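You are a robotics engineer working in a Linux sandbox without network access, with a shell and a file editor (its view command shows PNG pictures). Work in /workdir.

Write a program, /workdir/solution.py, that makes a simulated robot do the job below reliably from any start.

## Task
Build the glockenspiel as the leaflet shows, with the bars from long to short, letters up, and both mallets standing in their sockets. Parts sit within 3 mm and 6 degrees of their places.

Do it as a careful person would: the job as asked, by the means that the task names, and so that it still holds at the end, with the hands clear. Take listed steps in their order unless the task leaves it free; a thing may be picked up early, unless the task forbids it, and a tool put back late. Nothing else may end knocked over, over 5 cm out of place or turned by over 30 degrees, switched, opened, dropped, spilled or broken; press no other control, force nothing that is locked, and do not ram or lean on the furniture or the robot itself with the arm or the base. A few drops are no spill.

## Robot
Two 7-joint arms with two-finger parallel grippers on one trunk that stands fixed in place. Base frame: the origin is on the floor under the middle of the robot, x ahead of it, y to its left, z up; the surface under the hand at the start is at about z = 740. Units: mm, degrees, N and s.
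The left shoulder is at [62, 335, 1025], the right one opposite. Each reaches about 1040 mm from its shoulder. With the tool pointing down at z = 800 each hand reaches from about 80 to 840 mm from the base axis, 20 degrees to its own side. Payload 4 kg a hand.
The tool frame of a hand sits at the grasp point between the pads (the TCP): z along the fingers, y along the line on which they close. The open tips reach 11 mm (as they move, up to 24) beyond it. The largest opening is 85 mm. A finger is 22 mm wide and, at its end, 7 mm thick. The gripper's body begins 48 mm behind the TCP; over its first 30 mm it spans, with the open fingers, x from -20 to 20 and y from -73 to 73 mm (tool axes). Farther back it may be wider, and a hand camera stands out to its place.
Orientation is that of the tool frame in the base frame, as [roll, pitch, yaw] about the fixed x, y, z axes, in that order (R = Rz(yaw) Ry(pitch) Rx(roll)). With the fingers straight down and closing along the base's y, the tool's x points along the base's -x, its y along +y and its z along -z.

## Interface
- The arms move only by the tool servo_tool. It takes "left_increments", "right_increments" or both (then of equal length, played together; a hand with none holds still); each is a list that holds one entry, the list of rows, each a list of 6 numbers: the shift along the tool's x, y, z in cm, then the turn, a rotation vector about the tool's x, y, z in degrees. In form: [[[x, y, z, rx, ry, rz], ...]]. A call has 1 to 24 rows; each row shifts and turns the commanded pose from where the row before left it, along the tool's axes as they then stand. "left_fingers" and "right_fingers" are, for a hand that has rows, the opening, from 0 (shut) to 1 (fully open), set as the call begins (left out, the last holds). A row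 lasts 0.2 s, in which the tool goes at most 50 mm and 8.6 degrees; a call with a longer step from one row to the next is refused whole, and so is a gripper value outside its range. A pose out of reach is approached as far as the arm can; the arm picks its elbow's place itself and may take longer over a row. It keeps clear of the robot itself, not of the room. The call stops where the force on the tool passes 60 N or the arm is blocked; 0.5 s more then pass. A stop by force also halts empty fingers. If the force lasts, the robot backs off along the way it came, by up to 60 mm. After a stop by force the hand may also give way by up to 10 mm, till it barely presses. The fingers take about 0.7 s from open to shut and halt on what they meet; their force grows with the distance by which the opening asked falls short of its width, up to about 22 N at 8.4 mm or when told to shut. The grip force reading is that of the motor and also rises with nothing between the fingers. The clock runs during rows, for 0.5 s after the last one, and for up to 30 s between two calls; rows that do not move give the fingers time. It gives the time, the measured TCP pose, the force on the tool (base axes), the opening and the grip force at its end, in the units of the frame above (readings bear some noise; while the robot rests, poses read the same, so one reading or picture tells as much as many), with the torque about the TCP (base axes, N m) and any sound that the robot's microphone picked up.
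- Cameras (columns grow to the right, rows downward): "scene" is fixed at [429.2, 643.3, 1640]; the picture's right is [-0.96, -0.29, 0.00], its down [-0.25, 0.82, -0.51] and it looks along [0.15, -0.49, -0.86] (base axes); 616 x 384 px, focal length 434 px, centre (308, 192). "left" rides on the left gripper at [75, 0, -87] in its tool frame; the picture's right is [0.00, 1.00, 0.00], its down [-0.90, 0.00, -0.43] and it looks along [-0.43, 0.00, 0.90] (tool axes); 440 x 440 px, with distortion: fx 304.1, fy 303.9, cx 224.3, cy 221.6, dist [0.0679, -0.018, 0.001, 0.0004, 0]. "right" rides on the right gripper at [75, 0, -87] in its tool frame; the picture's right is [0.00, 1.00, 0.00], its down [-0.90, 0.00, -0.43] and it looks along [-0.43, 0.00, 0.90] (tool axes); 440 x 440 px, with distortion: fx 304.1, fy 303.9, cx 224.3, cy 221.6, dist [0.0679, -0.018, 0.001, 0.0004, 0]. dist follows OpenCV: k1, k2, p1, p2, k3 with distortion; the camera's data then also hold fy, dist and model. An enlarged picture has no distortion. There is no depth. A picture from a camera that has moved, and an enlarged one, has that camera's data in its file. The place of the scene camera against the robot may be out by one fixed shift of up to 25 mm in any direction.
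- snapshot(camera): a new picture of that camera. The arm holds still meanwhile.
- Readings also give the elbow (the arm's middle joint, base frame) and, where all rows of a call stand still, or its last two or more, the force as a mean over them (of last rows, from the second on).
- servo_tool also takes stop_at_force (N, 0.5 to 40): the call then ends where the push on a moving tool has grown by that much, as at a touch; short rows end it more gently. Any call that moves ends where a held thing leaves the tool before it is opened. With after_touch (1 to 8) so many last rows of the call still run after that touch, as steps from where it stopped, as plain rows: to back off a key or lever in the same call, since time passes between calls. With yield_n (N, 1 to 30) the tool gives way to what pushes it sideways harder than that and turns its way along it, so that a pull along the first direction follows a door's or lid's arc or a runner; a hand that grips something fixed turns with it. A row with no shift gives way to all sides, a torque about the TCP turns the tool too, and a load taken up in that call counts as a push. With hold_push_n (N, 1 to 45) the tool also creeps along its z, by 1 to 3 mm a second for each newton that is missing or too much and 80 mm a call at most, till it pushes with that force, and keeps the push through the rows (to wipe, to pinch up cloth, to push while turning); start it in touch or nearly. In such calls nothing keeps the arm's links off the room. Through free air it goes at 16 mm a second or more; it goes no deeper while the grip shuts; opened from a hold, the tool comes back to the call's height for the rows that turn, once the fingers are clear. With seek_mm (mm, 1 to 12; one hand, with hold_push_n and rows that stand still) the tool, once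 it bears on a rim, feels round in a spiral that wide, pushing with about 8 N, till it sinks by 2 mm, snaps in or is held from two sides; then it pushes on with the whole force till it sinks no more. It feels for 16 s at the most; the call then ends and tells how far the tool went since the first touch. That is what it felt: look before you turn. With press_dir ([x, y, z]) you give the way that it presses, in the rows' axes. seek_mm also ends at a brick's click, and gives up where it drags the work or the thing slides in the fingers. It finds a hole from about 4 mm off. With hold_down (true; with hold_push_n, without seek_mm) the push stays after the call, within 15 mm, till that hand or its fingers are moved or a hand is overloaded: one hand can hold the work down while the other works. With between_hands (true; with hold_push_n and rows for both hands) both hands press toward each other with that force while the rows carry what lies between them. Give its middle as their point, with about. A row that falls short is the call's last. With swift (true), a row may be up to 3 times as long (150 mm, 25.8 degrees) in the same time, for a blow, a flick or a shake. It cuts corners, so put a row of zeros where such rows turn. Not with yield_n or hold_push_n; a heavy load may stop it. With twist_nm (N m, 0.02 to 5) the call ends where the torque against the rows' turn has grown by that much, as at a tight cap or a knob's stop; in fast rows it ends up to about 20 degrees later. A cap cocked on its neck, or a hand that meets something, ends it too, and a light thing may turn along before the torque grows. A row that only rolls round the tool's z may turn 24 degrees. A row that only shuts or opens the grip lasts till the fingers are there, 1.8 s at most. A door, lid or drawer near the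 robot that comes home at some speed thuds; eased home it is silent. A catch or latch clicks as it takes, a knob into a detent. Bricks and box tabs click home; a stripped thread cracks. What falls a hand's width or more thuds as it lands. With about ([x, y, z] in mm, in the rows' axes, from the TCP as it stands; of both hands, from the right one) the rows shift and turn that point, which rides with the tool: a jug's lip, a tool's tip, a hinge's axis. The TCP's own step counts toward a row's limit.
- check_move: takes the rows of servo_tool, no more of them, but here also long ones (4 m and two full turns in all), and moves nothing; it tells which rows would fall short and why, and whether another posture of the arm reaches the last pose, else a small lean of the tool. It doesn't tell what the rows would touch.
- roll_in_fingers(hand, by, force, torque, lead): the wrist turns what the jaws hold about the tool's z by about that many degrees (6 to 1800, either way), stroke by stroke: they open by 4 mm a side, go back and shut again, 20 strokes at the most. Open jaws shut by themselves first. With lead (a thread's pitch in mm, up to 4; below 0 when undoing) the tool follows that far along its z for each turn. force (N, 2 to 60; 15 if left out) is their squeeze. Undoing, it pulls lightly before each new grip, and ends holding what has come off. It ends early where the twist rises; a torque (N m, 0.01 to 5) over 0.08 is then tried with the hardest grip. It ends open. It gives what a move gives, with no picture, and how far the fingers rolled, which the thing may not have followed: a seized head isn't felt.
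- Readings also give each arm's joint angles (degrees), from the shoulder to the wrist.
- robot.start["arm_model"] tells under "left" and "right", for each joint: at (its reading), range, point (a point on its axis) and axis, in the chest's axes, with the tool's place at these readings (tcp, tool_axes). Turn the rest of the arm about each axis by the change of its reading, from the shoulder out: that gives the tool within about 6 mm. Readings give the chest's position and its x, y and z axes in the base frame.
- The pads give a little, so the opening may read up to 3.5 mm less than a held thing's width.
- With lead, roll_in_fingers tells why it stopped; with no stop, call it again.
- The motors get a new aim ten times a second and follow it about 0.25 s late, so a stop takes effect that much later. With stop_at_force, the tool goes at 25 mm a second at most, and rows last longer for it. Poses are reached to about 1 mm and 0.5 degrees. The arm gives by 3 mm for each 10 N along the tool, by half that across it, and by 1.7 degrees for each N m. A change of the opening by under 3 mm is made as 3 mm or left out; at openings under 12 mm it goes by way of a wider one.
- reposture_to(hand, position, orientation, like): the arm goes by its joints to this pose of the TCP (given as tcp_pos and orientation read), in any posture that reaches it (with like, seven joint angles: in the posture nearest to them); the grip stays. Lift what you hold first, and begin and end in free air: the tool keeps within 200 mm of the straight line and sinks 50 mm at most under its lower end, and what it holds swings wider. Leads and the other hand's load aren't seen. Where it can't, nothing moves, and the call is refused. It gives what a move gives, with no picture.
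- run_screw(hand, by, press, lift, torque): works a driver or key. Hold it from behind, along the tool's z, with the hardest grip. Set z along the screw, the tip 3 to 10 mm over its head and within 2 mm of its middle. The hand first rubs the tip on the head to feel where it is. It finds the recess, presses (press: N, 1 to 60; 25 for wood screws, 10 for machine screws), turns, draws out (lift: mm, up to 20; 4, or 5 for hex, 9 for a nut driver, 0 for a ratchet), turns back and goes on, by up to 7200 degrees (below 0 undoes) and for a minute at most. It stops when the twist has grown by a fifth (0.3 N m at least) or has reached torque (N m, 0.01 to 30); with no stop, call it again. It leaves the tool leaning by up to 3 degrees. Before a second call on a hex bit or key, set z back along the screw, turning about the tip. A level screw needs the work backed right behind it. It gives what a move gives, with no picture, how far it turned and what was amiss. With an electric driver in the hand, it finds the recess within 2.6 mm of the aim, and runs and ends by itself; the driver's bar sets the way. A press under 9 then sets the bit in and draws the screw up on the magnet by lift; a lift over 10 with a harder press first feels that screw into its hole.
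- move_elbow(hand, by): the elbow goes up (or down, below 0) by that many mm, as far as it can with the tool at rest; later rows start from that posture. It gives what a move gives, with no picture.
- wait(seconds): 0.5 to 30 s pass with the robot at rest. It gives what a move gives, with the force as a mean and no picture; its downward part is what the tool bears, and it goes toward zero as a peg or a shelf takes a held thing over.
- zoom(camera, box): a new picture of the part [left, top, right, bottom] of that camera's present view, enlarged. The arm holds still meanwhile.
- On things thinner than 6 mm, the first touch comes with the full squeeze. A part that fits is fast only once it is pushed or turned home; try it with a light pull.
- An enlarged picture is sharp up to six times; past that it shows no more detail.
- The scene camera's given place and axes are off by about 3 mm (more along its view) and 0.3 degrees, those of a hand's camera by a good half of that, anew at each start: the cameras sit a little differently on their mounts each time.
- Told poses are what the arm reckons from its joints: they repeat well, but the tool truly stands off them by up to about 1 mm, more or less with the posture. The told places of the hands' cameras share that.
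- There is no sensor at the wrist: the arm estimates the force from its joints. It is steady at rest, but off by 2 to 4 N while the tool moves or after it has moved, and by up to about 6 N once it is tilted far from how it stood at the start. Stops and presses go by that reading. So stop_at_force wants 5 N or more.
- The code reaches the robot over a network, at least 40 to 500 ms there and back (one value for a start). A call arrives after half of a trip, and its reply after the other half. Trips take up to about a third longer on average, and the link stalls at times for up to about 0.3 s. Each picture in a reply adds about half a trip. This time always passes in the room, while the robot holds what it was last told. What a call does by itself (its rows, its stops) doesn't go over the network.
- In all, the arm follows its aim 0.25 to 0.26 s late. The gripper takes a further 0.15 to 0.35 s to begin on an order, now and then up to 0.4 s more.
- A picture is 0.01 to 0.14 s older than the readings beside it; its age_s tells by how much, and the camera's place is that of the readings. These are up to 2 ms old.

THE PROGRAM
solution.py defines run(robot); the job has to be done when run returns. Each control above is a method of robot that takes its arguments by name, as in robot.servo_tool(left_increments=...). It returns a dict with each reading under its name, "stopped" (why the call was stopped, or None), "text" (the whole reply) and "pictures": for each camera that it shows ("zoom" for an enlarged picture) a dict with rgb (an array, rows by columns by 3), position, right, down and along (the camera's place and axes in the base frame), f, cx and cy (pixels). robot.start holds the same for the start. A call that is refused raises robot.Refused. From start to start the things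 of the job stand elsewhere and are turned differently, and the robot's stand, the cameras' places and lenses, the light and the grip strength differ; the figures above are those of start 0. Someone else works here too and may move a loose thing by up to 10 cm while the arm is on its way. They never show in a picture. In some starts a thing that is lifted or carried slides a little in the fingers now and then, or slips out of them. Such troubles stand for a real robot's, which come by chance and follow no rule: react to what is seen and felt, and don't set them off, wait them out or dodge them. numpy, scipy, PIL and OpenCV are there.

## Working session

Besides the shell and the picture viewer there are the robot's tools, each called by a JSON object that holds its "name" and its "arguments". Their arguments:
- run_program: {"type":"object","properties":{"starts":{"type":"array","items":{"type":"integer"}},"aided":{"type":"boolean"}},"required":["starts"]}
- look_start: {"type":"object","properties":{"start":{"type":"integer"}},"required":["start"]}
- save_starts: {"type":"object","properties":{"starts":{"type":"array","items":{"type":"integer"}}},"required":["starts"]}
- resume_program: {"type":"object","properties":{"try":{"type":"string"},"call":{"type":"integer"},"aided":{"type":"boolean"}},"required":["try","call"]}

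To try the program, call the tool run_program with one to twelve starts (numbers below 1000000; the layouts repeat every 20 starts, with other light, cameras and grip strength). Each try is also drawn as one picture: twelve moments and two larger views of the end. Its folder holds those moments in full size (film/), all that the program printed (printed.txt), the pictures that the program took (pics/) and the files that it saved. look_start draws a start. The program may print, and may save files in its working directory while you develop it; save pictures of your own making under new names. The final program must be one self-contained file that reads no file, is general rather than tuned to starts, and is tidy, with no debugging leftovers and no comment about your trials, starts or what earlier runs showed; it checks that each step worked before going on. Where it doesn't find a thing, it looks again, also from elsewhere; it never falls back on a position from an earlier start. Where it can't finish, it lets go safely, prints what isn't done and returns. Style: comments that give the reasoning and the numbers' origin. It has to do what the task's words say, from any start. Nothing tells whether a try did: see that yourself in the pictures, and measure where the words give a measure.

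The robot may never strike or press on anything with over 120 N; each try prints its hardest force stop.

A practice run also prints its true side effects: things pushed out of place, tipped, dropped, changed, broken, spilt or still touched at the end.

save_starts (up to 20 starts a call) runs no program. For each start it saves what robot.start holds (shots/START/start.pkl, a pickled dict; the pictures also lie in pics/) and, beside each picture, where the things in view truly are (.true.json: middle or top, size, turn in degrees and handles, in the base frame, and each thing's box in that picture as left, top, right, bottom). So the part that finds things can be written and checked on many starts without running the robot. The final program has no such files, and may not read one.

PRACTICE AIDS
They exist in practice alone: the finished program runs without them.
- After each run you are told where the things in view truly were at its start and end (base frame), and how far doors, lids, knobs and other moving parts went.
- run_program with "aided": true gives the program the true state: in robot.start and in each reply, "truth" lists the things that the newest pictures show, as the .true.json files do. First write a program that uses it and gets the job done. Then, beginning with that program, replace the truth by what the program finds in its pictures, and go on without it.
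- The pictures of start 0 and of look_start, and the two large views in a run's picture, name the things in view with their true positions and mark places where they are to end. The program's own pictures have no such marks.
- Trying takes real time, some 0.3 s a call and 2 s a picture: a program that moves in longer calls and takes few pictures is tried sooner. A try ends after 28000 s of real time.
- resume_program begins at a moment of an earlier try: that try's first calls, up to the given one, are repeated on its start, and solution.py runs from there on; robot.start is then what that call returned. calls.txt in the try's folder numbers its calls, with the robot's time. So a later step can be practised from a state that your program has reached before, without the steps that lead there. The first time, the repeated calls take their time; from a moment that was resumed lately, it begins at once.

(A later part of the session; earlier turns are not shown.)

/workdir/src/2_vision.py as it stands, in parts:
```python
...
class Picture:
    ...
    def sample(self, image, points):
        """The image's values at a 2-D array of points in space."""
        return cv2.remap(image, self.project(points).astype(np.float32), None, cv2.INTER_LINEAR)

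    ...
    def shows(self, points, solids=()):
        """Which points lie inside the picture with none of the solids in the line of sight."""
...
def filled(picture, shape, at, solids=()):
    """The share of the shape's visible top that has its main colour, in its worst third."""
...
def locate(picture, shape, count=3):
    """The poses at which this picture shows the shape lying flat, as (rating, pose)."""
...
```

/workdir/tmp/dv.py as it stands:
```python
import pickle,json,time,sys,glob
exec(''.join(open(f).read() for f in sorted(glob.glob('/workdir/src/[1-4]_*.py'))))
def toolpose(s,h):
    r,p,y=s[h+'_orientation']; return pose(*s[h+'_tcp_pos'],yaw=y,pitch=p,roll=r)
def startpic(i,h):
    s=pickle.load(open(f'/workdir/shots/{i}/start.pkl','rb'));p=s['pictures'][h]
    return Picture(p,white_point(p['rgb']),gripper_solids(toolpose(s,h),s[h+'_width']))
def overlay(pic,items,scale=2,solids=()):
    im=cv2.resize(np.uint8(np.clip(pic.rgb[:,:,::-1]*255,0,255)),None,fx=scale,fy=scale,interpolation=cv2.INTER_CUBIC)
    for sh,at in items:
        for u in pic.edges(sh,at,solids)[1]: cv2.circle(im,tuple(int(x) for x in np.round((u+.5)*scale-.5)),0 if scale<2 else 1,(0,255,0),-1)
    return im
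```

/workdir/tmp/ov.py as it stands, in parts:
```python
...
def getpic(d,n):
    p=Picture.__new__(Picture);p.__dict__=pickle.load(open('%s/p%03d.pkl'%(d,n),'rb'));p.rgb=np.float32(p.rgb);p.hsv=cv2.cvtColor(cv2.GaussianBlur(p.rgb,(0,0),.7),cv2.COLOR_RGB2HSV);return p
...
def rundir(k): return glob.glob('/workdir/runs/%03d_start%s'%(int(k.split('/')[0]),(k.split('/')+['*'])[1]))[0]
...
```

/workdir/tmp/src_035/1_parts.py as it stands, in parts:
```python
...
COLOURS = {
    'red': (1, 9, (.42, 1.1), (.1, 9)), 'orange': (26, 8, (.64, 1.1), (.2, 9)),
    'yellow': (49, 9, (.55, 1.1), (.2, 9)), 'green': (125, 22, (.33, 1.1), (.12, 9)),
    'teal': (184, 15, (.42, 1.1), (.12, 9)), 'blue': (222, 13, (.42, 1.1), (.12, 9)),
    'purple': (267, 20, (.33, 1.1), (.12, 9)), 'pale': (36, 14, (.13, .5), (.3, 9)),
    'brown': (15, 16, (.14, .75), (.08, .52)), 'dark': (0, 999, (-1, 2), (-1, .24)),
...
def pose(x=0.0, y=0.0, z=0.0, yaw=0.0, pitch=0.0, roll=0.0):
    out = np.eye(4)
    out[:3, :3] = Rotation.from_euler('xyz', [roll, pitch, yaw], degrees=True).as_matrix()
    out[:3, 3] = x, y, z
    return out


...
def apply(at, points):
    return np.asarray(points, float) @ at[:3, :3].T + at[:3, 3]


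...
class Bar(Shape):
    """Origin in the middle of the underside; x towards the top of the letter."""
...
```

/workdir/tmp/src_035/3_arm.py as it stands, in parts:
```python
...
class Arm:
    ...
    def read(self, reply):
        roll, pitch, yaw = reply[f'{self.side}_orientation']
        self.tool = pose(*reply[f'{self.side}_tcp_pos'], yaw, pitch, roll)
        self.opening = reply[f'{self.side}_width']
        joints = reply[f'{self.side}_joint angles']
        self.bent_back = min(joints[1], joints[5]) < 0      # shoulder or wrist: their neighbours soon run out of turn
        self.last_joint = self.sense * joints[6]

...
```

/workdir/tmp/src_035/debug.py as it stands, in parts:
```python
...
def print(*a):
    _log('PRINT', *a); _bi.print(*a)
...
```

View /workdir/tmp/a.png

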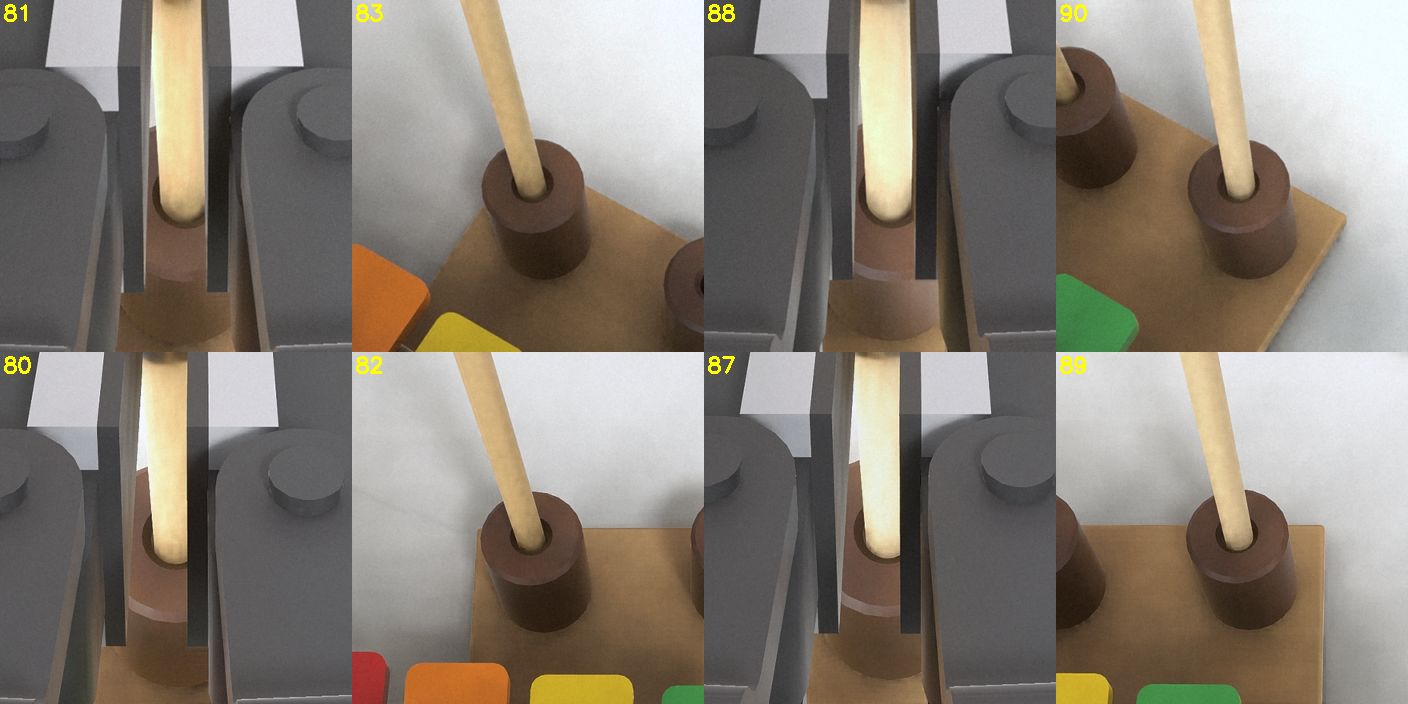

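```bash
cd /workdir && cat src/debug.py; cat build.sh; cat tmp/sm.sh tmp/ev.sh
```

```text
# ================= development hooks (not part of the final program)
import pickle as _pk, sys as _sys, traceback as _tb, builtins as _bi, time as _time
_L = open('log.txt', 'w'); _N = [0]; _ST = {'t': 0, 'calls': 0, 'truth': None}
def _log(*a):
    _bi.print('%5.0f' % _ST['t'], *a, file=_L, flush=True)
def print(*a):
    _log('PRINT', *a); _bi.print(*a)
def _desc(s): return (type(s).__name__, getattr(s, 'index', None), [(_desc(p), a) for p, a in getattr(s, 'fitted', [])])
def _mk(d): return globals()[d[0]](*([d[1]] if d[1] is not None else []))
def _f(v): return '[' + ' '.join('%.2f' % x for x in v) + ']'
def _p(T): return '[%.1f %.1f %.1f|%.1f %.1f %.1f]' % (*T[:3, 3], *Rotation.from_matrix(T[:3, :3]).as_euler('xyz', degrees=True))
_look = Arm.look
def _look2(self, around=None):
    pic = _look(self, around); _N[0] += 1; pic.n = _N[0]
    d = dict(pic.__dict__); d['rgb'] = np.float16(d['rgb']); d.pop('hsv'); d['tool'] = self.tool; d['opening'] = self.opening
    _pk.dump(d, open('p%03d.pkl' % pic.n, 'wb')); _log('look', pic.n, self.side, _p(self.tool), self.opening)
    return pic
Arm.look = _look2
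_fit = fit; _FITS = []
def fit(picture, shape, at, doubts, solids=()):
    out, q = _fit(picture, shape, at, doubts, solids); n = getattr(picture, 'n', 0); fr = _sys._getframe(1)
    while fr.f_code.co_name in ('refine', '<genexpr>', '<listcomp>', 'fit_held', 'held_head'): fr = fr.f_back
    who = fr.f_code.co_name
    if who not in ('locate', 'hunt'): _log('  fit', n, who, shape.name, 'q=%.2f' % q, _p(out), 'moved', _f(offset(at, out)))
    _FITS.append((n, who, _desc(shape), at, out, q, list(solids), doubts))
    return out, q
_servo = Arm.servo
def _servo2(self, poses, opening=None, **o):
    s = _servo(self, poses, opening, **o); r = self._reply
    _log('servo', _ST['calls'], _sys._getframe(1).f_code.co_name, self.side[0], len(poses), _p(self.tool), 'lag', _f(offset(poses[-1], self.tool)), 'w', self.opening,
         'F', r[self.side + '_contact_force'], 'q', [int(x) for x in r[self.side + '_joint angles']], 'ey', int(r[self.side + '_elbow'][1]), s or '', [l for l in r['text'].split('\n') if 'sound' in l or 'heard' in l or 'hand ' in l and 'stopped' not in l] or '')
    return s
Arm.servo = _servo2
_read = Arm.read
def _read2(self, reply):
    self._reply = reply; _ST['t'] = reply.get('t', _ST['t']); _read(self, reply)
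Arm.read = _read2
def _trace(name):
    f = getattr(Builder, name)
    def g(self, *a, **k):
        if name in ('put_on', 'insert'):
            _ST.setdefault('states', {})[_ST['calls']] = _pk.dumps(dict(frame_at=self.frame_at, fitted=[(_desc(p), x) for p, x in self.frame.fitted], back=self.back, homes=self.homes, active=self.active and self.active.side,
                arms=[dict(mount=m.mount, white=m.white, aim=m.aim, load=m.load and (_desc(m.load[0]), m.load[1])) for m in self.arms], start={k: v for k, v in _ST['start'].items() if k != 'pictures'}))
            _log('STATE', _ST['calls'], name)
        _log('>>', name, *[getattr(x, 'name', getattr(x, 'side', '')) for x in a]); r = f(self, *a, **k)
        if name == 'see_load': _log('   held', _p(a[0].load[1]), 'mount', _f(a[0].mount))
        elif name == 'free_spots': _log('   plan spots', len(r), r and _p(r[0]))
        elif name == 'plan': _log('   plan', r and r[0].side, r and _p(r[1]))
        elif isinstance(r, (bool, np.bool_)): _log('<<', name, r)
        return r
    setattr(Builder, name, g)
for _n in ('put_on', 'inspect', 'lay_down', 'turn_over', 'find', 'shift', 'seize', 'free_spots', 'shows_seated', 'thread', 'swing_on', 'put_back', 'drag', 'lift', 'park', 'pick', 'insert', 'seated', 'see_load', 'plan', 'survey'): _trace(_n)
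class _Count:
    def __init__(s, r): s.r = r; s.start = r.start; s.Refused = r.Refused
    def __getattr__(s, k):
        f = getattr(s.r, k)
        def g(**a):
            _ST['calls'] += 1; r = f(**a)
            if r.get('truth'): _ST['truth'] = r['truth']
            return r
        return g
_insert = Builder.insert
def _truth(part):
    T = _ST['truth'] or []; T = T['things'] if isinstance(T, dict) else T
    for t in T:
        if (t['size'][1] == part.length and 'bar' in t['name'] if isinstance(part, Bar) else part.name.split()[-1] in t['name'] and 'board' not in t['name']):
            _log('  TRUTH', t['name'], t['centre'], t['size'], {k: v for k, v in t.items() if k not in ('name', 'centre', 'size', 'box')})
def _insert2(self, arm, part, seat, attempt):
    n = _ST['step']
    if 'DROPS' in globals() and n in DROPS and n not in _ST.setdefault('dropped', set()):
        if 'TURNS' in globals():
            rng = np.random.default_rng(int(abs(self.frame_at[0, 3]) * 1000) + n); _ST['dropped'].add(n)
            arm.move(pose(*rng.uniform(-15, 15, 2), 15) @ arm.aim @ pose(yaw=rng.uniform(*TURNS) * np.sign(arm.last_joint))); _log('DROP', _p(arm.tool @ arm.load[1]))
            arm.servo([arm.aim], part.width + 14); arm.servo([arm.aim], 0); arm.check_load()
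        _ST['dropped'].add(n); rng = np.random.default_rng(int(abs(self.frame_at[0, 3]) * 1000) + n)
        hold = np.linalg.inv(arm.load[1]); turn = self.placing(arm, part, seat, hold)[1]
        goal = self.outlook(part, self.frame_at @ seat @ turn @ hold)
        way = arm.way(*(lifted(t, self.safe_height(arm)) for t in (arm.aim, goal)), 10, arm.last_joint)[0]
        far = rng.uniform(*globals().get('SPAN', (0, 220)))
        k = int(np.argmin([abs(np.linalg.norm((w - way[0])[:3, 3]) - far) for w in way]))
        arm.move(lifted(arm.aim, self.safe_height(arm)), way[k]); _log('DROP', k, len(way), _p(arm.tool @ arm.load[1]))
        arm.servo([arm.aim], part.width + 14); arm.servo([arm.aim], 0); arm.check_load()
    return _insert(self, arm, part, seat, attempt)
Builder.insert = _insert2
_put_on = Builder.put_on
def _put_on2(self, part, seat):
    global letter_side
    n = _ST['step'] = _ST.get('step', len(self.frame.fitted) - 1) + 1
    if n in globals().get('FLIPS', ()):
        _, at = self.find([part]); self.rest = home = raised(levelled(at), TABLE + RIBS - at[2, 3]); keep = letter_side; self.homes = [home]
        try:
            _log('DROP flip'); self.turn_over(part, home)
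        except Setback as s: self.clear_up(s)
        letter_side = keep
    if n >= globals().get('STOP', 99): return False
    ok = _put_on(self, part, seat)
    if not ok and 'DROPS' in globals() and n > 1: _log('PRINT FAILED', part.name); return not self.active.load
    return ok
Builder.put_on = _put_on2
_thread = Builder.thread
def _thread2(self, arm, goal, attempt):
    down = _thread(self, arm, goal, attempt)
    if down and attempt == 0 and _ST['step'] in globals().get('PULLS', ()):
        _log('DROP pull'); arm.move(raised(arm.aim, 6) @ pose(1, 1, roll=2)); return False
    return down
Builder.thread = _thread2
_find = Builder.find
def _find2(self, shapes, near=None):
    try: return _find(self, shapes, near)
    finally:
        if near is not None and shapes[0] is not self.frame: _truth(shapes[0])
Builder.find = _find2
_se = shaft_end
def shaft_end(picture, top):
    r = _se(picture, top); _log('  fit', picture.n, 'see_foot', None if r is None else _f(offset(top, pose(*r))[:2])); return r
_hunt = hunt
def hunt(pictures, shape, count=4):
    r = _hunt(pictures, shape, count); _log('  hunt', [p.n for p in pictures], shape.name, *['%.2f %s' % (q, _p(a)) for q, a in r if q > .3]); return r
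_run = run
def run(robot):
    t0 = _time.time()
    robot = _Count(robot)
    if 'RESUME' in globals():
        S = _pk.loads(_pk.load(open(RESUME[0] + '/states.pkl', 'rb'))[RESUME[1]]); _ST['calls'] = RESUME[1]
        st = dict(S['start']); st.update(robot.wait(seconds=.5)); st['pictures'] = {h: robot.snapshot(camera=h)['pictures'][h] for h in ('left', 'right')}
        robot.start = st; init = Builder.__init__
        def init2(self, r):
            init(self, r); self.frame_at, self.back = S['frame_at'], S['back']; self.frame.fitted = [(_mk(d), x) for d, x in S['fitted']]
            for m, d in zip(self.arms, S['arms']):
                m.mount, m.white, m.aim, m.load = d['mount'], d['white'], d['aim'] if np.abs(offset(d['aim'], m.tool)).max() < 3 else m.tool, d['load'] and (_mk(d['load'][0]), d['load'][1])
                if m.side == S['active']: self.active = m
            self.homes = S.get('homes') or [f[4] for f in _pk.load(open(RESUME[0] + '/fits.pkl', 'rb')) if f[1] == 'inspect' and f[7][3] == 0 and f[2][0] == 'Bar']
            self.sights = []; self.standing = [x for p, x in self.frame.fitted if isinstance(p, Mallet)]
        Builder.__init__ = init2
    _ST['start'] = robot.start
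    try: _run(robot)
    except Exception: _log(_tb.format_exc()); _bi.print(_tb.format_exc()[-150:])
    _pk.dump(_FITS, open('fits.pkl', 'wb')); _pk.dump(_ST.get('states'), open('states.pkl', 'wb')); _log('real', _time.time() - t0)
_sc = Picture.shows_clutter
def _sc2(self, shape, at, solids):
    points = apply(at, list(product(np.arange(*shape.ends[:, 0], 2), range(-9, 10, 2), [0])))
    vivid = self.sample(self.likeness('vivid'), points[None])[0]; seen = self.shows(points, solids)
    r = _sc(self, shape, at, solids); _log('  clutter', getattr(self, 'n', 0), _p(at), 'seen %.2f' % seen.mean(), 'area %.0f' % (4 * vivid[seen].sum()), r); return r
Picture.shows_clutter = _sc2
_plant = Builder.plant
def _plant2(self, arm, goal, attempt):
    todo = globals().get('MISFITS', {}).get(_ST['step'], [])
    if todo:
        dz, p = todo.pop(0); part, held = arm.load; _log('DROP misfit', dz, p)
        arm.load = part, held @ pose(*part.tip) @ pose(z=dz, pitch=p) @ pose(*-part.tip)
    r = _plant(self, arm, goal, attempt); _log('<< plant', r, arm.load and _p(arm.load[1])); return r
Builder.plant = _plant2
#!/bin/bash
# build.sh [dev [run start call]]
cd /workdir; cat src/[1-9]_*.py > solution.py
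[ "$1" = dev ] && cat src/debug.py >> solution.py
[ -n "$2" ] && echo "RESUME = ('/workdir/runs/$(printf %03d $2)_start$3', $4)" >> solution.py
python3 -m py_compile solution.py
#!/bin/bash
# sm.sh run start from to width: compact log of one start
d=/workdir/runs/$(printf %03d $1)_start$2; awk -v a=${3:-0} -v b=${4:-99999} '$1+0>=a && $1+0<=b' $d/log.txt | grep -v -e ' locate ' -e '>> see_load' -e STATE | cut -c1-${5:-200}
#!/bin/bash
# ev.sh run start t0 t1 : events only
d=/workdir/runs/$(printf %03d $1)_start$2; awk -v a=${3:-0} -v b=${4:-99999} '$1+0>=a && $1+0<=b' $d/log.txt | grep -E 'PRINT|DROP|TRUTH|hunt|>> (put_on|shift|turn_over|lay_down|drag)|inspect .*q=|Error|File|  plan' | awk '{k=$2 $3; if ($2=="fit" && k==p) next; p=k; print}' | sed 's/ moved.*//; s/  */ /g' | cut -c1-${5:-190}
```

```bash
cd /workdir && tmp/ev.sh 36 57 | head -80
```

```text
 33 >> put_on pin rail 
 33 plan right [0.0 0.0 26.1|180.0 0.0 0.0]
 57 fit 4 inspect pin rail q=0.80 [435.2 -192.9 753.4|0.0 0.0 10.0]
 94 >> put_on pin rail 
 94 plan right [0.0 0.0 26.1|180.0 0.0 0.0]
 126 fit 10 inspect pin rail q=0.78 [461.8 -254.1 754.0|0.0 0.0 6.0]
 198 >> put_on 130 mm red bar 
 198 plan left [0.0 0.0 19.6|180.0 0.0 0.0]
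 209 fit 22 inspect 130 mm red bar q=0.95 [527.1 363.9 755.2|0.0 -0.0 -2.5]
 234 >> put_on 125 mm orange bar 
 234 plan left [0.0 0.0 19.6|180.0 0.0 0.0]
 239 fit 27 inspect 125 mm orange bar q=0.98 [362.9 369.7 754.0|0.0 -0.0 -2.5]
 264 >> put_on 120 mm yellow bar 
 264 plan left [0.0 0.0 19.6|180.0 0.0 0.0]
 269 fit 32 inspect 120 mm yellow bar q=0.93 [368.5 -161.0 754.0|0.0 -0.0 6.2]
 296 >> put_on 115 mm green bar 
 296 plan right [0.0 0.0 19.6|180.0 0.0 0.0]
 306 fit 37 inspect 115 mm green bar q=0.95 [360.0 269.7 755.6|-0.0 -0.0 -2.6]
 333 >> put_on 110 mm teal bar 
 333 plan left [0.0 0.0 19.6|180.0 0.0 0.0]
 343 fit 42 inspect 110 mm teal bar q=0.98 [531.3 462.3 754.0|0.0 -0.0 -2.4]
 369 >> put_on 105 mm blue bar 
 378 hunt [47, 48] 105 mm blue bar
 383 hunt [49, 50] 105 mm blue bar
 393 hunt [51, 52] 105 mm blue bar
 399 hunt [53, 54] 105 mm blue bar
 407 hunt [55, 56] 105 mm blue bar 0.99 [367.2 470.7 751.7|0.0 0.0 177.1] 1.00 [366.8 471.1 751.0|0.0 0.0 177.1] 1.00 [367.0 470.9 751.4|0.0 0.0 -2.9] 1.00 [366.9 470.9 751.1|0.0 0.0 177.1]
 407 plan left [0.0 0.0 19.6|180.0 0.0 0.0]
 415 fit 57 inspect 105 mm blue bar q=0.98 [367.7 469.8 754.0|-0.0 -0.0 -2.5]
 444 >> put_on 100 mm purple bar 
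 444 plan left [0.0 0.0 19.6|180.0 0.0 0.0]
 448 fit 62 inspect 100 mm purple bar q=0.93 [522.2 262.8 754.0|0.0 -0.0 -2.5]
 476 >> put_on 95 mm red bar 
 476 plan left [0.0 0.0 19.6|180.0 0.0 0.0]
 484 fit 67 inspect 95 mm red bar q=0.95 [360.5 319.8 753.7|0.0 -0.0 -2.5]
 510 >> put_on 90 mm orange bar 
 510 plan left [0.0 0.0 19.6|180.0 0.0 0.0]
 515 fit 72 inspect 90 mm orange bar q=0.84 [529.2 412.9 755.0|0.0 -0.0 -2.8]
 540 >> put_on 85 mm yellow bar 
 552 hunt [77, 78] 85 mm yellow bar
 560 hunt [79, 80] 85 mm yellow bar
 570 hunt [81, 82] 85 mm yellow bar
 576 hunt [83, 84] 85 mm yellow bar
 584 hunt [85, 86] 85 mm yellow bar 0.42 [412.4 99.1 782.2|8.4 9.0 94.8] 0.48 [400.7 109.4 757.5|21.9 -29.9 75.3] 0.48 [400.9 109.5 758.0|21.9 -30.0 75.2]
 592 hunt [87, 88] 85 mm yellow bar 0.56 [343.4 419.1 757.5|0.9 30.1 166.6]
 592 >> shift 85 mm yellow bar 
 592 plan left [-8.1 0.0 23.0|180.0 -35.0 0.0]
 601 fit 89 inspect 85 mm yellow bar q=0.11 [343.0 420.0 756.6|5.8 40.1 178.4]
 601 PRINT the 85 mm yellow bar no longer lies where it was seen
 616 hunt [91, 92] 85 mm yellow bar 0.96 [363.3 419.1 750.7|0.0 0.0 177.1]
 616 plan left [0.0 0.0 21.1|180.0 0.0 0.0]
 624 fit 93 inspect 85 mm yellow bar q=0.82 [365.9 419.6 755.2|0.4 -1.9 -2.6]
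 652 >> put_on 80 mm green bar 
 652 plan left [0.0 0.0 19.6|180.0 0.0 0.0]
 657 fit 98 inspect 80 mm green bar q=0.86 [524.2 312.5 753.0|0.0 -0.0 -2.5]
 682 >> put_on mallet 
 682 plan right [5.9 0.0 16.9|180.0 25.0 0.0]
 702 fit 103 inspect mallet q=0.99 [482.3 -350.3 756.8|-0.0 -0.0 5.9]
 741 >> put_on mallet 
 741 plan right [5.9 0.0 16.9|180.0 25.0 0.0]
 759 fit 110 inspect mallet q=1.00 [477.1 -305.7 756.4|-0.0 0.0 5.9]
 803 PRINT The glockenspiel is built.
```

```bash
cd /workdir && cat src/2_vision.py
```

```text
# ---------------------------------------------------------------- seeing

def finger_reach(opening):
    """How far the finger tips stand beyond the TCP; they swing back on an arc as they open."""
    return float(np.interp(opening, [0, 20, 30, 43, 60, 85], [24.2, 24.0, 23.4, 22.2, 19.2, 11.0]))


def pixels(image, uv):
    """The image's values at a 2-D array of places in it; beyond its border, those of the border."""
    return cv2.remap(image, uv, None, cv2.INTER_LINEAR, borderMode=cv2.BORDER_REPLICATE)


def gripper_solids(tool, opening):
    """Pads, finger backs, links and palm, a little enlarged, for what they hide from the camera."""
    tip, gap = finger_reach(opening), opening / 2
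    solids = [box((-21, 21), (-75, 75), (-78, -47), tool)]
    for s in (1, -1):
        solids += [box((-11.5, 11.5), (s * (gap + .3), s * (gap + 8)), (tip - 38, tip + .5), tool),
                   box((-9, 9), (s * (gap + 3), s * (gap + 18)), (tip - 50, tip - 6), tool),
                   box((-16, 16), (s * (gap / 2 + 3), s * (gap + 48)), (-48, tip - 42), tool)]
    return solids


class Picture:
    """A hand camera's picture as a plain pinhole view, with the colour cast taken out."""

    def __init__(self, shot, white, blockers):
        self.f, self.centre = shot['f'], np.array([shot['cx'], shot['cy']], float)
        rgb = np.asarray(shot['rgb'])
        if shot.get('dist') is not None:
            lens = np.array([[self.f, 0, shot['cx']], [0, shot.get('fy', self.f), shot['cy']], [0, 0, 1]])
            ideal = lens.copy()
            ideal[1, 1] = self.f
            maps = cv2.initUndistortRectifyMap(lens, np.array(shot['dist']), None, ideal, rgb.shape[1::-1], cv2.CV_32F)
            rgb = cv2.remap(rgb, *maps, cv2.INTER_CUBIC)
        self.rgb = (rgb / (255 * white)).astype(np.float32)
        self.size = np.array(rgb.shape[1::-1])
        self.eye = np.array(shot['position'], float)
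        self.axes = np.array([shot['right'], shot['down'], shot['along']], float)
        self.blockers = blockers
        self.stale = []         # places that this picture shows a part at, which has since gone
        self.hsv = cv2.cvtColor(cv2.GaussianBlur(self.rgb, (0, 0), .7), cv2.COLOR_RGB2HSV)

    def project(self, points):
        local = (points - self.eye) @ self.axes.T
        return self.centre + self.f * local[..., :2] / np.maximum(local[..., 2:], 1)

    def sample(self, image, points):
        """The image's values at a 2-D array of points in space."""
        return cv2.remap(image, self.project(points).astype(np.float32), None, cv2.INTER_LINEAR)

    def slid(self, at, height):
        """The pose at another height on the same line of sight."""
        return pose(*(height - at[2, 3]) * (self.eye - at[:3, 3]) / (self.eye[2] - at[2, 3])) @ at

    def likeness(self, colour):
        """For each pixel, from 0 to 1, how well it has this colour."""
        hue, spread, *ranges = COLOURS[colour]
        like = np.clip(2 - np.abs(wrap(self.hsv[..., 0] - hue)) / spread * 1.5, 0, 1)
        for channel, (low, high) in zip((1, 2), ranges):
            value = self.hsv[..., channel]
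            like *= np.clip(np.minimum(value - low, high - value) / .08 + .5, 0, 1)
        return like.astype(np.float32)

    @cached_property
    def bare(self):
        """For each pixel, whether it shows the white table.  Light shade passes too."""
        _, saturation, brightness = cv2.split(self.hsv)
        return np.float32((saturation < .15) & (brightness > .65 * np.percentile(brightness, 85)))

    def room(self, at):
        """The share of bare table where the fingers come down on both sides of this pose."""
        tips = list(product(range(-14, 15, 4), (-24, -19, -15, 15, 19, 24), [0]))
        return self.sample(self.bare, apply(at, [tips])).mean()

    def has_room(self, at):
        return self.room(at) > .7       # allowing for some shade

    def shows_clutter(self, shape, at, solids):
        """Whether something other than the solids lies on the grey mat where the shape would lie."""
        points = apply(at, list(product(np.arange(*shape.ends[:, 0], 2), range(-9, 10, 2), [0])))
        vivid = self.sample(self.likeness('vivid'), points[None])[0]
        return 4 * vivid[self.shows(points, solids)].sum() > 130        # mm2, half of a mallet's head

    def shows(self, points, solids=()):
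        """Which points lie inside the picture with none of the solids in the line of sight."""
        uv = self.project(points)
        clear = ((uv > 8) & (uv < self.size - 9)).all(1)
        start = points + 2 * unit(self.eye - points)    # off the surface that the point itself lies on
        for middle, half in [*self.blockers, *solids]:
            back = np.linalg.inv(middle)
            a = apply(back, start)
            ray = apply(back, self.eye) - a + 1e-9
            near, far = np.sort([(-half - a) / ray, (half - a) / ray], axis=0)
            clear &= np.maximum(near.max(1), 0) > np.minimum(far.min(1), 1)
        return clear

    def edges(self, shape, at, solids):
        """Visible outline points: in the shape's axes, in the picture, their outward normals, their mixes."""
        outline = shape.outline_at(at, self.eye)
        outline = outline[self.shows(outline[:, :3], [*solids, *shape.solids_at(at)])]
        points = outline[:, :3]
        uv = self.project(points)
        normal = unit(self.project(points + .1 * outline[:, 3:6]) - uv)[:, ::-1] * (1, -1)
        normal *= np.sign(((self.project(points + .1 * outline[:, 6:9]) - uv) * normal).sum(1))[:, None]
        return apply(np.linalg.inv(at), points), uv, normal, outline[:, 9:]


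def contrast(fall, mix):
    """Strength of an edge from the fall of red, green and blue across it.  A change of grey alone may be a shadow."""
    change = np.linalg.norm(fall - .7 * fall.mean(-1, keepdims=True), axis=-1)
    return np.where(mix.any(-1), (fall * mix).sum(-1), change)


def search(picture, shape, count):
    """Rough poses (x, y, yaw): where the shape's colours fill its footprint and stop around it."""
    cell = 2.5
    xs, ys = np.arange(120, 950, cell), np.arange(-680, 680, cell)      # all that the arms can reach
    layers = []
    for colour, boxes in shape.patches:
        z = TABLE + shape.rests[0] + np.mean([middle[2, 3] for middle, _ in boxes])
        grid = np.stack([*np.meshgrid(xs, ys), np.full((len(ys), len(xs)), z)], -1)
        layers.append(picture.sample(cv2.GaussianBlur(picture.likeness(colour), (0, 0), .8), grid))
    corners = np.array([(1, 1, 0), (1, -1, 0), (-1, -1, 0), (-1, 1, 0)])
    prints = [np.array([apply(middle, corners * half)[:, :2] for middle, half in boxes]) / cell
              for _, boxes in shape.patches]
    reach = int(max(np.linalg.norm(p, axis=2).max() for p in prints)) + 8
    best, best_turn = np.zeros_like(layers[0]), np.zeros_like(layers[0])
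    for turn in shape.turns:
        score = 0
        for layer, quads in zip(layers, prints):
            inside = np.zeros((2 * reach + 1,) * 2, np.uint8)
            for quad in quads @ pose(yaw=turn)[:2, :2].T + reach:
                cv2.fillConvexPoly(inside, np.int32(np.round(quad * 16)), 1, shift=4)
            around = cv2.dilate(inside, np.ones((9, 9), np.uint8)) - cv2.dilate(inside, np.ones((3, 3), np.uint8))
            score = score + cv2.filter2D(layer, -1, np.float32(inside / inside.sum() - around / around.sum()),
                                         borderType=cv2.BORDER_CONSTANT) / len(layers)
        best_turn[score > best] = turn
        best = np.maximum(best, score)
    found = []
    while len(found) < count and best.max() > .2:       # a fifth of a clean match is worth a closer look
        row, column = np.unravel_index(best.argmax(), best.shape)
        found.append(pose(xs[column], ys[row], TABLE + shape.rests[0], best_turn[row, column]))
        for quad in prints[0] @ found[-1][:2, :2].T + (column, row):    # the next one has to lie elsewhere
            cv2.fillConvexPoly(best, np.int32(quad), 0)
            cv2.polylines(best, [np.int32(quad)], True, 0, 7)
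    if isinstance(shape, FallenRail):       # its shadow is as dark as its pins
        found += [at @ pose(yaw=180) for at in found]
    return found


def stepped(at, steps, points):
    """Where a shape's points come to lie for each of many steps (rows of six numbers) from a pose."""
    turns = at[:3, :3] @ Rotation.from_rotvec(steps[:, 3:], degrees=True).as_matrix()
    return points @ turns.transpose(0, 2, 1) + apply(at, steps[:, :3])[:, None]


def edge_scores(picture, shape, at, solids=(), steps=np.zeros((1, 6))):
    """For each step from the pose, from 0 to 1, how much contrast there is on the outline."""
    points, _, normal, mix = picture.edges(shape, at, solids)
    if len(points) < 10:
        return np.zeros(len(steps))
    keep = slice(None, None, len(points) // 200 + 1)
    uv = picture.project(stepped(at, steps, points[keep])).astype(np.float32)
    inner, outer = (uv + np.float32(s * normal[keep]) for s in (-1.5, 1.5))
    soft = cv2.GaussianBlur(picture.rgb, (0, 0), 1.3)
    fall = pixels(soft, inner) - pixels(soft, outer)
    scores = np.tanh(np.maximum(contrast(fall, mix[keep]), 0) / .08)    # capped: no strong edge outvotes the rest
    if shape.lining:
        scores *= pixels(picture.likeness(shape.lining), inner)
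    return scores.mean(1)


def colour_scores(picture, shape, at, steps):
    """For each step from the pose, how well the shape's colours reach up to its rim and stop there."""
    sides = np.array(list(product(np.linspace(-1, 1, 12), (-1, 1), [1])))
    ends = np.array(list(product((-1, 1), np.linspace(-.7, .7, 4), [1])))
    score = np.zeros(len(steps))
    for colour, boxes in shape.patches:
        layer = cv2.GaussianBlur(picture.likeness(colour), (0, 0), 1.5)
        for rim in (sides, ends):       # they count alike
            inner, outer = (np.vstack([apply(middle, rim * (half + (grow, grow, 0))) for middle, half in boxes])
                            for grow in (-2, 3))
            seen = picture.shows(apply(at, outer))
            if seen.any():
                score += (picture.sample(layer, stepped(at, steps, inner[seen]))
                          - picture.sample(layer, stepped(at, steps, outer[seen]))).mean(1)
    return score / (2 * len(shape.patches))


def align(picture, shape, at, ranges, solids=()):
    """Tries a grid of poses within +- ranges (six numbers); gives the one with most contrast on the outline."""
    points, uv, _, _ = picture.edges(shape, at, solids)
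    if len(points) < 10:
        return at
    axes = []
    for k, span in enumerate(ranges):       # steps that move the outline by about two pixels
        speed = np.percentile(np.linalg.norm(picture.project(apply(at @ nudge(np.eye(6)[k]), points)) - uv, axis=1), 80)
        axes.append(np.linspace(-span, span, 2 * min(int(np.ceil(span * speed / 2)), 14) + 1))
    steps = np.stack(np.meshgrid(*axes), -1).reshape(-1, 6)
    return at @ nudge(steps[edge_scores(picture, shape, at, solids, steps).argmax()])


def fit(picture, shape, at, doubts, solids=()):
    """Pulls the outline onto the nearest edges.  doubts: how far off each of the six numbers may be.
    Gives the pose and its quality: the share of the visible outline that then lies on an edge.  The long
    sides alone would also match a part that is shifted or longer, so ends and holes are counted apart."""
    start, prior = at, 1 / np.maximum(doubts, 1e-3) ** 2
    soft = cv2.GaussianBlur(picture.rgb, (0, 0), .6)
    for window in (4, 3, 2.5, 2.5, 2.5):    # pixels searched to each side
        points, uv, normal, mix = picture.edges(shape, at, solids)
        if len(points) < 25:
            return start, 0.0
        ticks = np.arange(-window - 1, window + 1.01, .25)
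        profile = cv2.remap(soft, np.float32(uv[:, None] + normal[:, None] * ticks[:, None]), None, cv2.INTER_CUBIC)
        strength, ticks = contrast(profile[:, :-8] - profile[:, 8:], mix[:, None]), ticks[4:-4]
        peak = strength.argmax(1)
        found = (strength.max(1) > .025) & (peak > 0) & (peak < len(ticks) - 1)     # stands out from the grain
        before, top, after = (strength[np.arange(len(peak)), np.clip(peak + k, 0, len(ticks) - 1)] for k in (-1, 0, 1))
        gaps = ticks[peak] + .125 * (after - before) / np.maximum(2 * top - before - after, 1e-6)
        slopes = np.transpose([((picture.project(apply(at @ nudge(step), points)) - uv) * normal).sum(1) / .01
                               for step in np.eye(6) * .01])
        step = np.zeros(6)
        for _ in range(8):      # stray edges lose their weight; neighbours err together, so each counts as 1 pixel
            weights = found / (1 + ((gaps - slopes @ step) / (window / 5)) ** 2)
            step = np.linalg.solve(slopes.T * weights @ slopes + np.diag(prior),
                                   slopes.T * weights @ gaps - prior * offset(start, at))
        at = at @ nudge(step)
    play = .5 * np.hypot(slopes[:, 0], slopes[:, 1])        # half a millimetre, in pixels
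    good = found & (np.abs(gaps - slopes @ step) < .5 + play)
    crosswise = np.abs(slopes[:, 0]) > np.abs(slopes[:, 1])
    return at, float(min(good[kind].sum() / max(kind.sum(), 8) for kind in (crosswise, ~crosswise)))


def refine(picture, shape, at, ranges, doubts, solids=()):
    """Grid search, then fit.  A row of pins also matches one pin farther on, so that is tried too."""
    shifts = (0, PITCH, -PITCH) if shape.pinned else (0,)
    fits = [fit(picture, shape, align(picture, shape, at @ pose(x), ranges, solids), doubts, solids) for x in shifts]
    return max(fits, key=lambda found: found[1] + edge_scores(picture, shape, found[0], solids)[0])


def held_head(picture, at):
    """Where a held mallet's head is, as a pose like the mallet's.  A swivel moves it most along z."""
    return refine(picture, MalletHead(), at @ pose(*Mallet.head), (6, 3, 13, 0, 0, 0), (3, 2, 3, 0, 0, 0))[0]


def fit_held(picture, part, at):
    """Measures a part in the fingers, as (pose, quality).  It may have slid or swivelled between the pads."""
    if isinstance(part, Mallet):
        # The shaft's long flanks would match at any slope.  So the head is found first; as far as it has sunk,
        # the mallet has swivelled about the grip, and where the shaft ends tells the rest.
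        head = held_head(picture, at)
        head = head @ pose(pitch=-np.degrees(offset(at, head)[2] / part.head[0]))
        head = align(picture, MalletTip(), head, (0, 0, 0, 0, 5, 1))
        return fit(picture, part, head @ pose(*-part.head), (3, 2, 3, 0, 1.5, .5))
    close = fit(picture, part, align(picture, part, at, (6, 3, 3, 0, 0, 0)), (3, 2, 2, .1, 2, 1))
    if close[1] >= .75:
        return close
    wider = fit(picture, part, align(picture, part, at, (12, 0, 6, 0, 20, 0)), (4, 2, 3, .1, 4, 1))
    return wider if wider[1] > close[1] + .15 else close


def shaft_end(picture, top):
    """Where an upright mallet's light shaft ends on the dark top of a socket, or None if it ends elsewhere."""
    steps = np.array(list(product(np.arange(-10, 10, .15), np.arange(-3, 3, .15), *[[0]] * 4)))
    light, towards = np.log(picture.hsv[..., 2] + .02), apply(np.linalg.inv(top), picture.eye) * (1, 1, 0)
    inner, outer = (stepped(top, steps, arc((0, 0, .6), SHAFT_RADIUS + grow, ANY, 15, towards, span=180)[:, :3])
                    for grow in (-.7, .6))
    falls = picture.sample(light, inner) - picture.sample(light, outer)
    falls = falls.reshape(-1, 3, 5).mean(2)     # at one flank, at the end and at the other flank
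    best = (falls.mean(1) + falls.min(1)).argmax()
    # Shading along the shaft falls by under .1.  A glossy socket is light too, but its hue is 18, the shaft's 35.
    hue = np.median(picture.sample(picture.hsv, inner[[best]])[..., 0])
    return apply(top, steps[best, :3]) if falls[best].min() > .35 and 25 < hue < 70 else None


def filled(picture, shape, at, solids=()):
    """The share of the shape's visible top that has its main colour, in its worst third."""
    colour, boxes = shape.patches[0]
    spots = np.stack(np.meshgrid(np.linspace(-.9, .9, 15), (-.5, .5), 1, indexing='ij'), -1).reshape(-1, 3)
    points = np.vstack([apply(at @ middle, spots * half) for middle, half in boxes])
    points = points[picture.shows(points, solids)]
    if len(points) < 6:
        return 0.0
    like = picture.sample(picture.likeness(colour), points[None])[0]
    return float(min(third.mean() for third in np.array_split(like, 3)))


def letter_side(picture, bar, at):
    """+1 or -1: whether the top of the bar's letter points along x or against it.  0: no letter shows."""
    up, left = np.meshgrid(np.arange(9, -9, -.25), np.arange(8, -8, -.25), indexing='ij')
    patch = picture.sample(picture.rgb, apply(at, np.stack([up, left, np.full_like(up, BAR_THICK)], -1)))
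    # White strokes show best in the channel that the bar lacks.  Whatever is wider than 6 mm is glare.
    ink = cv2.morphologyEx(cv2.GaussianBlur(patch.min(2), (0, 0), 1), cv2.MORPH_TOPHAT, np.ones((25, 25)))
    drawn = cv2.putText(np.zeros((80, 80), np.uint8), bar.letter, (15, 60), cv2.FONT_HERSHEY_SIMPLEX, 2, 255, 9)
    x, y, width, height = cv2.boundingRect(drawn)
    size = round(47.5 * width / height), 44     # the bars' letters are 11 mm high, and a little wider than this font's
    letter = cv2.resize(np.float32(drawn[y:y + height, x:x + width]), size)
    letter = cv2.GaussianBlur(np.pad(letter, 6), (0, 0), 2)
    upright, turned = (cv2.matchTemplate(ink, view, cv2.TM_CCOEFF_NORMED).max()
                       for view in (letter, letter[::-1, ::-1].copy()))
    return 0 if max(upright, turned) < .55 else 1 if upright >= turned else -1


def rating(picture, shape, at, quality):
    """A match's quality, lowered for wrong colours and for what is hidden: that may be something else."""
    in_view = picture.shows(shape.outline_at(at, picture.eye)[:, :3]).mean()
    return quality * (1 + in_view) / 2 * min(filled(picture, shape, at) / .5, 1)


def locate(picture, shape, count=3):
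    """The poses at which this picture shows the shape lying flat, as (rating, pose)."""
    found = []
    ranges = (20, 20, 0, 0, 0, 6) if isinstance(shape, Frame) else (14, 6, 0, 0, 0, 3)  # tall walls blur a footprint
    for rough in search(picture, shape, count):
        tries = []
        for rest in shape.rests:
            tries.append(refine(picture, shape, picture.slid(rough, TABLE + rest), ranges, (5, 5, 3, 0, 0, 3)))
            if tries[-1][1] > .85:
                break
        # One view hardly tells the height, so the ribs get the benefit of the doubt.
        at, quality = max(tries, key=lambda t: t[1] + .15 * (t is tries[0]))
        found.append((rating(picture, shape, at, quality), at))
    return [(score, at) for score, at in found if score > .6]


def hunt(pictures, shape, count=4):
    """The poses at which two pictures agree on the shape, at any height and slope, as (rating, pose).
    Random poses are drawn along the first picture's line of sight, then again and again round the best ones."""
    found, random = [], np.random.default_rng(0)
    for rough in search(pictures[0], shape, count):
        sight = offset(rough, pictures[0].slid(rough, rough[2, 3] + 1))
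        swing = np.degrees(2 / np.ptp(shape.ends[:, 0]))        # what moves an end by a millimetre
        roll = 20 if isinstance(shape, Bar) else 0 if isinstance(shape, Mallet) else 6
        steps = (random.normal(size=(4000, 6)) * (12, 2, 0, roll, 12 * swing, 4 * swing)
                 + np.outer(random.uniform(0, 70, 4000) - shape.rests[0], sight))       # up to the tops of the pins
        at = rough
        for _ in range(12):
            scores = [colour_scores(picture, shape, at, steps) + edge_scores(picture, shape, at, (), steps)
                      for picture in pictures]
            score = np.mean(scores, 0) + np.min(scores, 0)      # a match in one picture alone is worth little
            # Flat is likelier than aslant, and nothing lies in the table or floats over the pins.
            origin, up = stepped(at, steps, np.array([(0, 0, 0), (0, 0, 1)])).transpose(1, 0, 2)
            score -= .3 * np.linalg.norm((up - origin)[:, :2], axis=1)
            ends = stepped(at, steps, shape.ends)[..., 2].min(1) - TABLE
            score -= np.abs(ends - np.clip(ends, -4, 65)) / 10
            best = steps[np.argsort(-score)[:60]]
            start, at = at, at @ nudge(best[0])
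            best = np.array([offset(at, start @ nudge(step)) for step in best])
            steps = random.multivariate_normal(np.zeros(6), best.T @ best / len(best), 1000)
            steps[0] = 0
        scores = [rating(picture, shape, *fit(picture, shape, at, (1, 1, 1, 1, 1, 1))) for picture in pictures]
        found.append((np.mean(scores) * (min(scores) > .3), at if aslant(at) else levelled(at)))
    return found


def white_point(rgb):
    """The camera's colour cast, from the white table that fills the brighter part of a wide view."""
    colours = np.asarray(rgb, float).reshape(-1, 3)
    level = colours.min(1)
    white = np.median(colours[(level >= np.percentile(level, 75)) & (level <= np.percentile(level, 95))], axis=0)
    return white / white.mean()
```

```bash
cd /workdir && python3 tmp/ov.py 36/57 1 3 1 55 87
```

```text
(no output)
```

View /workdir/tmp/a.png

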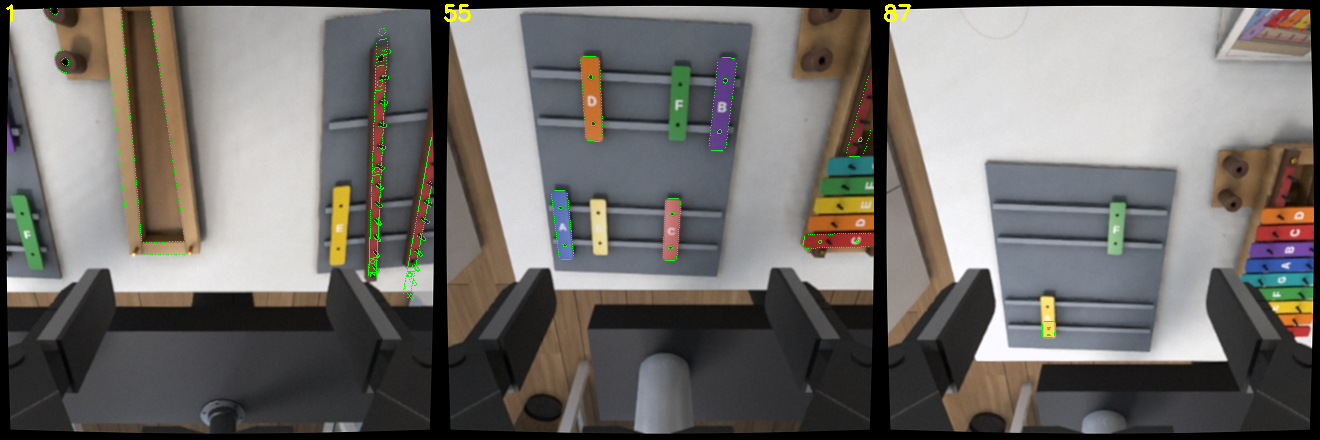

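```bash
cd /workdir && sed -n 1,140p src/1_parts.py
```

```text
"""Builds the glockenspiel in the leaflet's order: two pin rails, eleven bars, two mallets.

Every fit has about half a millimetre of play, less than the error of the cameras' mounts.  So
the hand that holds a part also looks at it and at its place in one picture: the errors are the
same for both and drop out of the short move that is left.

Units are mm, degrees and N.  A pose is a 4 x 4 matrix.  A part's x runs along its length, its y
across it, where the fingers close, and its z up.
"""
from contextlib import contextmanager
from functools import cached_property
from itertools import product

import cv2
import numpy as np
from scipy.spatial.transform import Rotation

TABLE = 740.0           # height of the table, from the robot's description
MAT, RIBS = 6.0, 14.0   # tops of the mats and of the ribs that the parts lie on, over the table

# The kit's sizes, measured in enlarged pictures taken from several sides.
PITCH = 24.5                                    # from pin to pin
WALL_TOP, DOWEL_TOP, DOWEL_X = 30.5, 47.0, 141.6
SOCKETS, SOCKET_TOP, SOCKET_DEPTH = ((85.15, 77.5), (129.85, 77.5)), 38.0, 31.0
RAIL_TOP, FELT_TOP, PIN_TOP = 12.0, 13.9, 29.0  # over the rail's underside
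BAR_WIDTH, BAR_THICK = 20.0, 4.0
NODE = 0.276                                    # a bar's holes lie this share of its length off its middle
HEAD_AT, HEAD_RADIUS, SHAFT_RADIUS = 165.0, 9.4, 3.0    # from the mallet's tip
SPREAD = NODE * 5 / PITCH                       # slope of a rail: each bar is 5 mm shorter than the last
RAIL_Y = NODE * 105                             # half the rails' distance under the middle bar

# Hue (degrees), its tolerance, and the ranges of saturation and brightness, once the table is white.
COLOURS = {
    'red': (1, 9, (.42, 1.1), (.1, 9)), 'orange': (26, 8, (.64, 1.1), (.2, 9)),
    'yellow': (49, 9, (.55, 1.1), (.2, 9)), 'green': (125, 22, (.33, 1.1), (.12, 9)),
    'teal': (184, 15, (.42, 1.1), (.12, 9)), 'blue': (222, 13, (.42, 1.1), (.12, 9)),
    'purple': (267, 20, (.33, 1.1), (.12, 9)), 'pale': (36, 14, (.13, .5), (.3, 9)),
    'brown': (15, 16, (.14, .75), (.08, .52)), 'dark': (0, 999, (-1, 2), (-1, .24)),
    'vivid': (0, 999, (.27, 1.1), (.1, 9)),
}
# Mixes of red, green and blue that fall off outwards at an edge; all zero stands for any change.
WARM, DARK, LIGHT, ANY = (.7, 0, -.7), (-.58, -.58, -.58), (.58, .58, .58), (0, 0, 0)


# ---------------------------------------------------------------- poses

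def pose(x=0.0, y=0.0, z=0.0, yaw=0.0, pitch=0.0, roll=0.0):
    out = np.eye(4)
    out[:3, :3] = Rotation.from_euler('xyz', [roll, pitch, yaw], degrees=True).as_matrix()
    out[:3, 3] = x, y, z
    return out


def nudge(step):
    """The pose of a shift and a rotation vector, given as six numbers."""
    out = pose(*step[:3])
    out[:3, :3] = Rotation.from_rotvec(step[3:], degrees=True).as_matrix()
    return out


def offset(a, b):
    """The six numbers that nudge pose a onto pose b, in a's axes."""
    d = np.linalg.inv(a) @ b
    return np.r_[d[:3, 3], Rotation.from_matrix(d[:3, :3]).as_rotvec(degrees=True)]


def apply(at, points):
    return np.asarray(points, float) @ at[:3, :3].T + at[:3, 3]


def raised(at, height):
    return pose(z=height) @ at


def heading(at):
    """Where x points on the table.  Taken from y, which stays level however far a hand leans."""
    level = np.cross(at[:3, 1], [0, 0, 1 if at[2, 2] > 0 else -1])
    return np.degrees(np.arctan2(level[1], level[0]))


def levelled(at):
    """The pose without its slope and its roll."""
    return pose(*at[:3, 3], np.degrees(np.arctan2(at[1, 0], at[0, 0])))


def squared(at):
    """The pose that a hand comes in square to.  The pads put a small roll right, and at more than
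    25 degrees a knuckle would meet the table."""
    roll, pitch, yaw = Rotation.from_matrix(at[:3, :3]).as_euler('xyz', degrees=True)
    return pose(*at[:3, 3], yaw, pitch, np.clip(roll, -25, 25) if abs(roll) > 10 else 0)


def aslant(at):
    """Whether a part slopes or rolls by twice as much as two wide views can tell."""
    return (np.abs(at[2, :2]) > np.sin(np.radians((6, 15)))).any()


def wrap(angle):
    return (angle + 180) % 360 - 180


def unit(v):
    v = np.asarray(v, float)
    return v / (np.linalg.norm(v, axis=-1, keepdims=True) + 1e-12)


# ---------------------------------------------------------------- shapes of the parts
# An outline is an array with a row per point: place, tangent, outward direction, colour mix.

def box(x, y, z, at=np.eye(4)):
    """A solid from its three spans, as (pose of its middle, half sizes)."""
    spans = np.array([x, y, z], float)
    return at @ pose(*spans.mean(1)), np.abs(spans[:, 1] - spans[:, 0]) / 2


def line(a, b, outward, mix, gap=3.0):
    a, b = np.array(a, float), np.array(b, float)
    n = max(2, int(np.linalg.norm(b - a) / gap))
    points = a + (b - a) * ((np.arange(n) + .5) / n)[:, None]
    return np.hstack([points, np.tile(np.r_[unit(b - a), outward, mix], (n, 1))])


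def arc(centre, radius, mix, n, start=(1, 0, 0), normal=(0, 0, 1), span=360):
    """Part of a circle, reaching equally far to both sides of the direction `start`."""
    u = unit(start)
    v = np.cross(unit(normal), u)
    a = np.radians(span * ((np.arange(n) + .5) / n - .5))[:, None]
    radial = np.cos(a) * u + np.sin(a) * v
    return np.hstack([np.array(centre) + radius * radial, np.cos(a) * v - np.sin(a) * u, radial, np.tile(mix, (n, 1))])


def rod(a, b, radius, eye, mix, gap=3.0):
    """The two flanks of a cylinder as the eye sees them."""
    a, b = np.array(a, float), np.array(b, float)
    side = unit(np.cross(b - a, eye - a))
    return np.vstack([line(a + s * radius * side, b + s * radius * side, s * side, mix, gap) for s in (1, -1)])


def slab(half_x, half_y, low, high, eye, mix, corner=1.0):
    """Rim of a plate.  Where the eye sees a side face, that face's lower edge is the rim."""
```

```bash
cd /workdir && cat > tmp/y1.py <<'E'
exec(open('/workdir/tmp/ov.py').read().split("if __name__")[0])
d=rundir('36/57');at=pose(365,419.5,754,-2.6);b=Bar(9)
print(b.name,COLOURS['yellow'])
for n in [1,2,47,48,49,50,51,52,53,54,55,56,77,78,79,80,81,82,83,84,85,86,87,88,89,90,91,92,93]:
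    p=getpic(d,n)
    pts=apply(at,list(product((-36,-32,-14,14,32,36),(-5,5),[4])))
    s=p.shows(pts)
    if s.sum()<6: continue
    h=p.sample(p.hsv,pts[None])[0][s]
    print(n,s.sum(),np.round(np.median(h,0),2),np.round(h.min(0),2),'filled %.2f'%filled(p,b,at),[(round(q,2),np.round(a[:3,3])) for q,a in locate(p,b)])
E
python3 tmp/y1.py
```

```text
85 mm yellow bar (49, 9, (0.55, 1.1), (0.2, 9))
55 12 [48.35  0.34  0.91] [47.33  0.28  0.89] filled 0.00 []
56 12 [50.19  0.66  0.98] [48.38  0.63  0.98] filled 0.57 [(np.float64(0.96), array([365., 420., 754.]))]
85 12 [58.69  0.27  0.99] [58.34  0.21  0.98] filled 0.00 []
86 12 [48.78  0.67  0.99] [47.82  0.64  0.98] filled 0.56 [(np.float64(1.0), array([365., 420., 753.]))]
87 12 [49.72  0.59  0.98] [48.84  0.5   0.97] filled 0.30 []
89 12 [49.25  0.83  0.74] [49.09  0.8   0.64] filled 0.87 [(np.float64(0.86), array([365., 419., 752.]))]
91 12 [48.64  0.77  0.9 ] [48.42  0.7   0.88] filled 0.80 [(np.float64(1.0), array([364., 419., 755.]))]
92 12 [48.07  0.65  0.92] [47.91  0.49  0.89] filled 0.48 [(np.float64(0.89), array([364., 419., 756.]))]
93 12 [48.63  0.4   0.99] [46.51  0.19  0.74] filled 0.00 []
```

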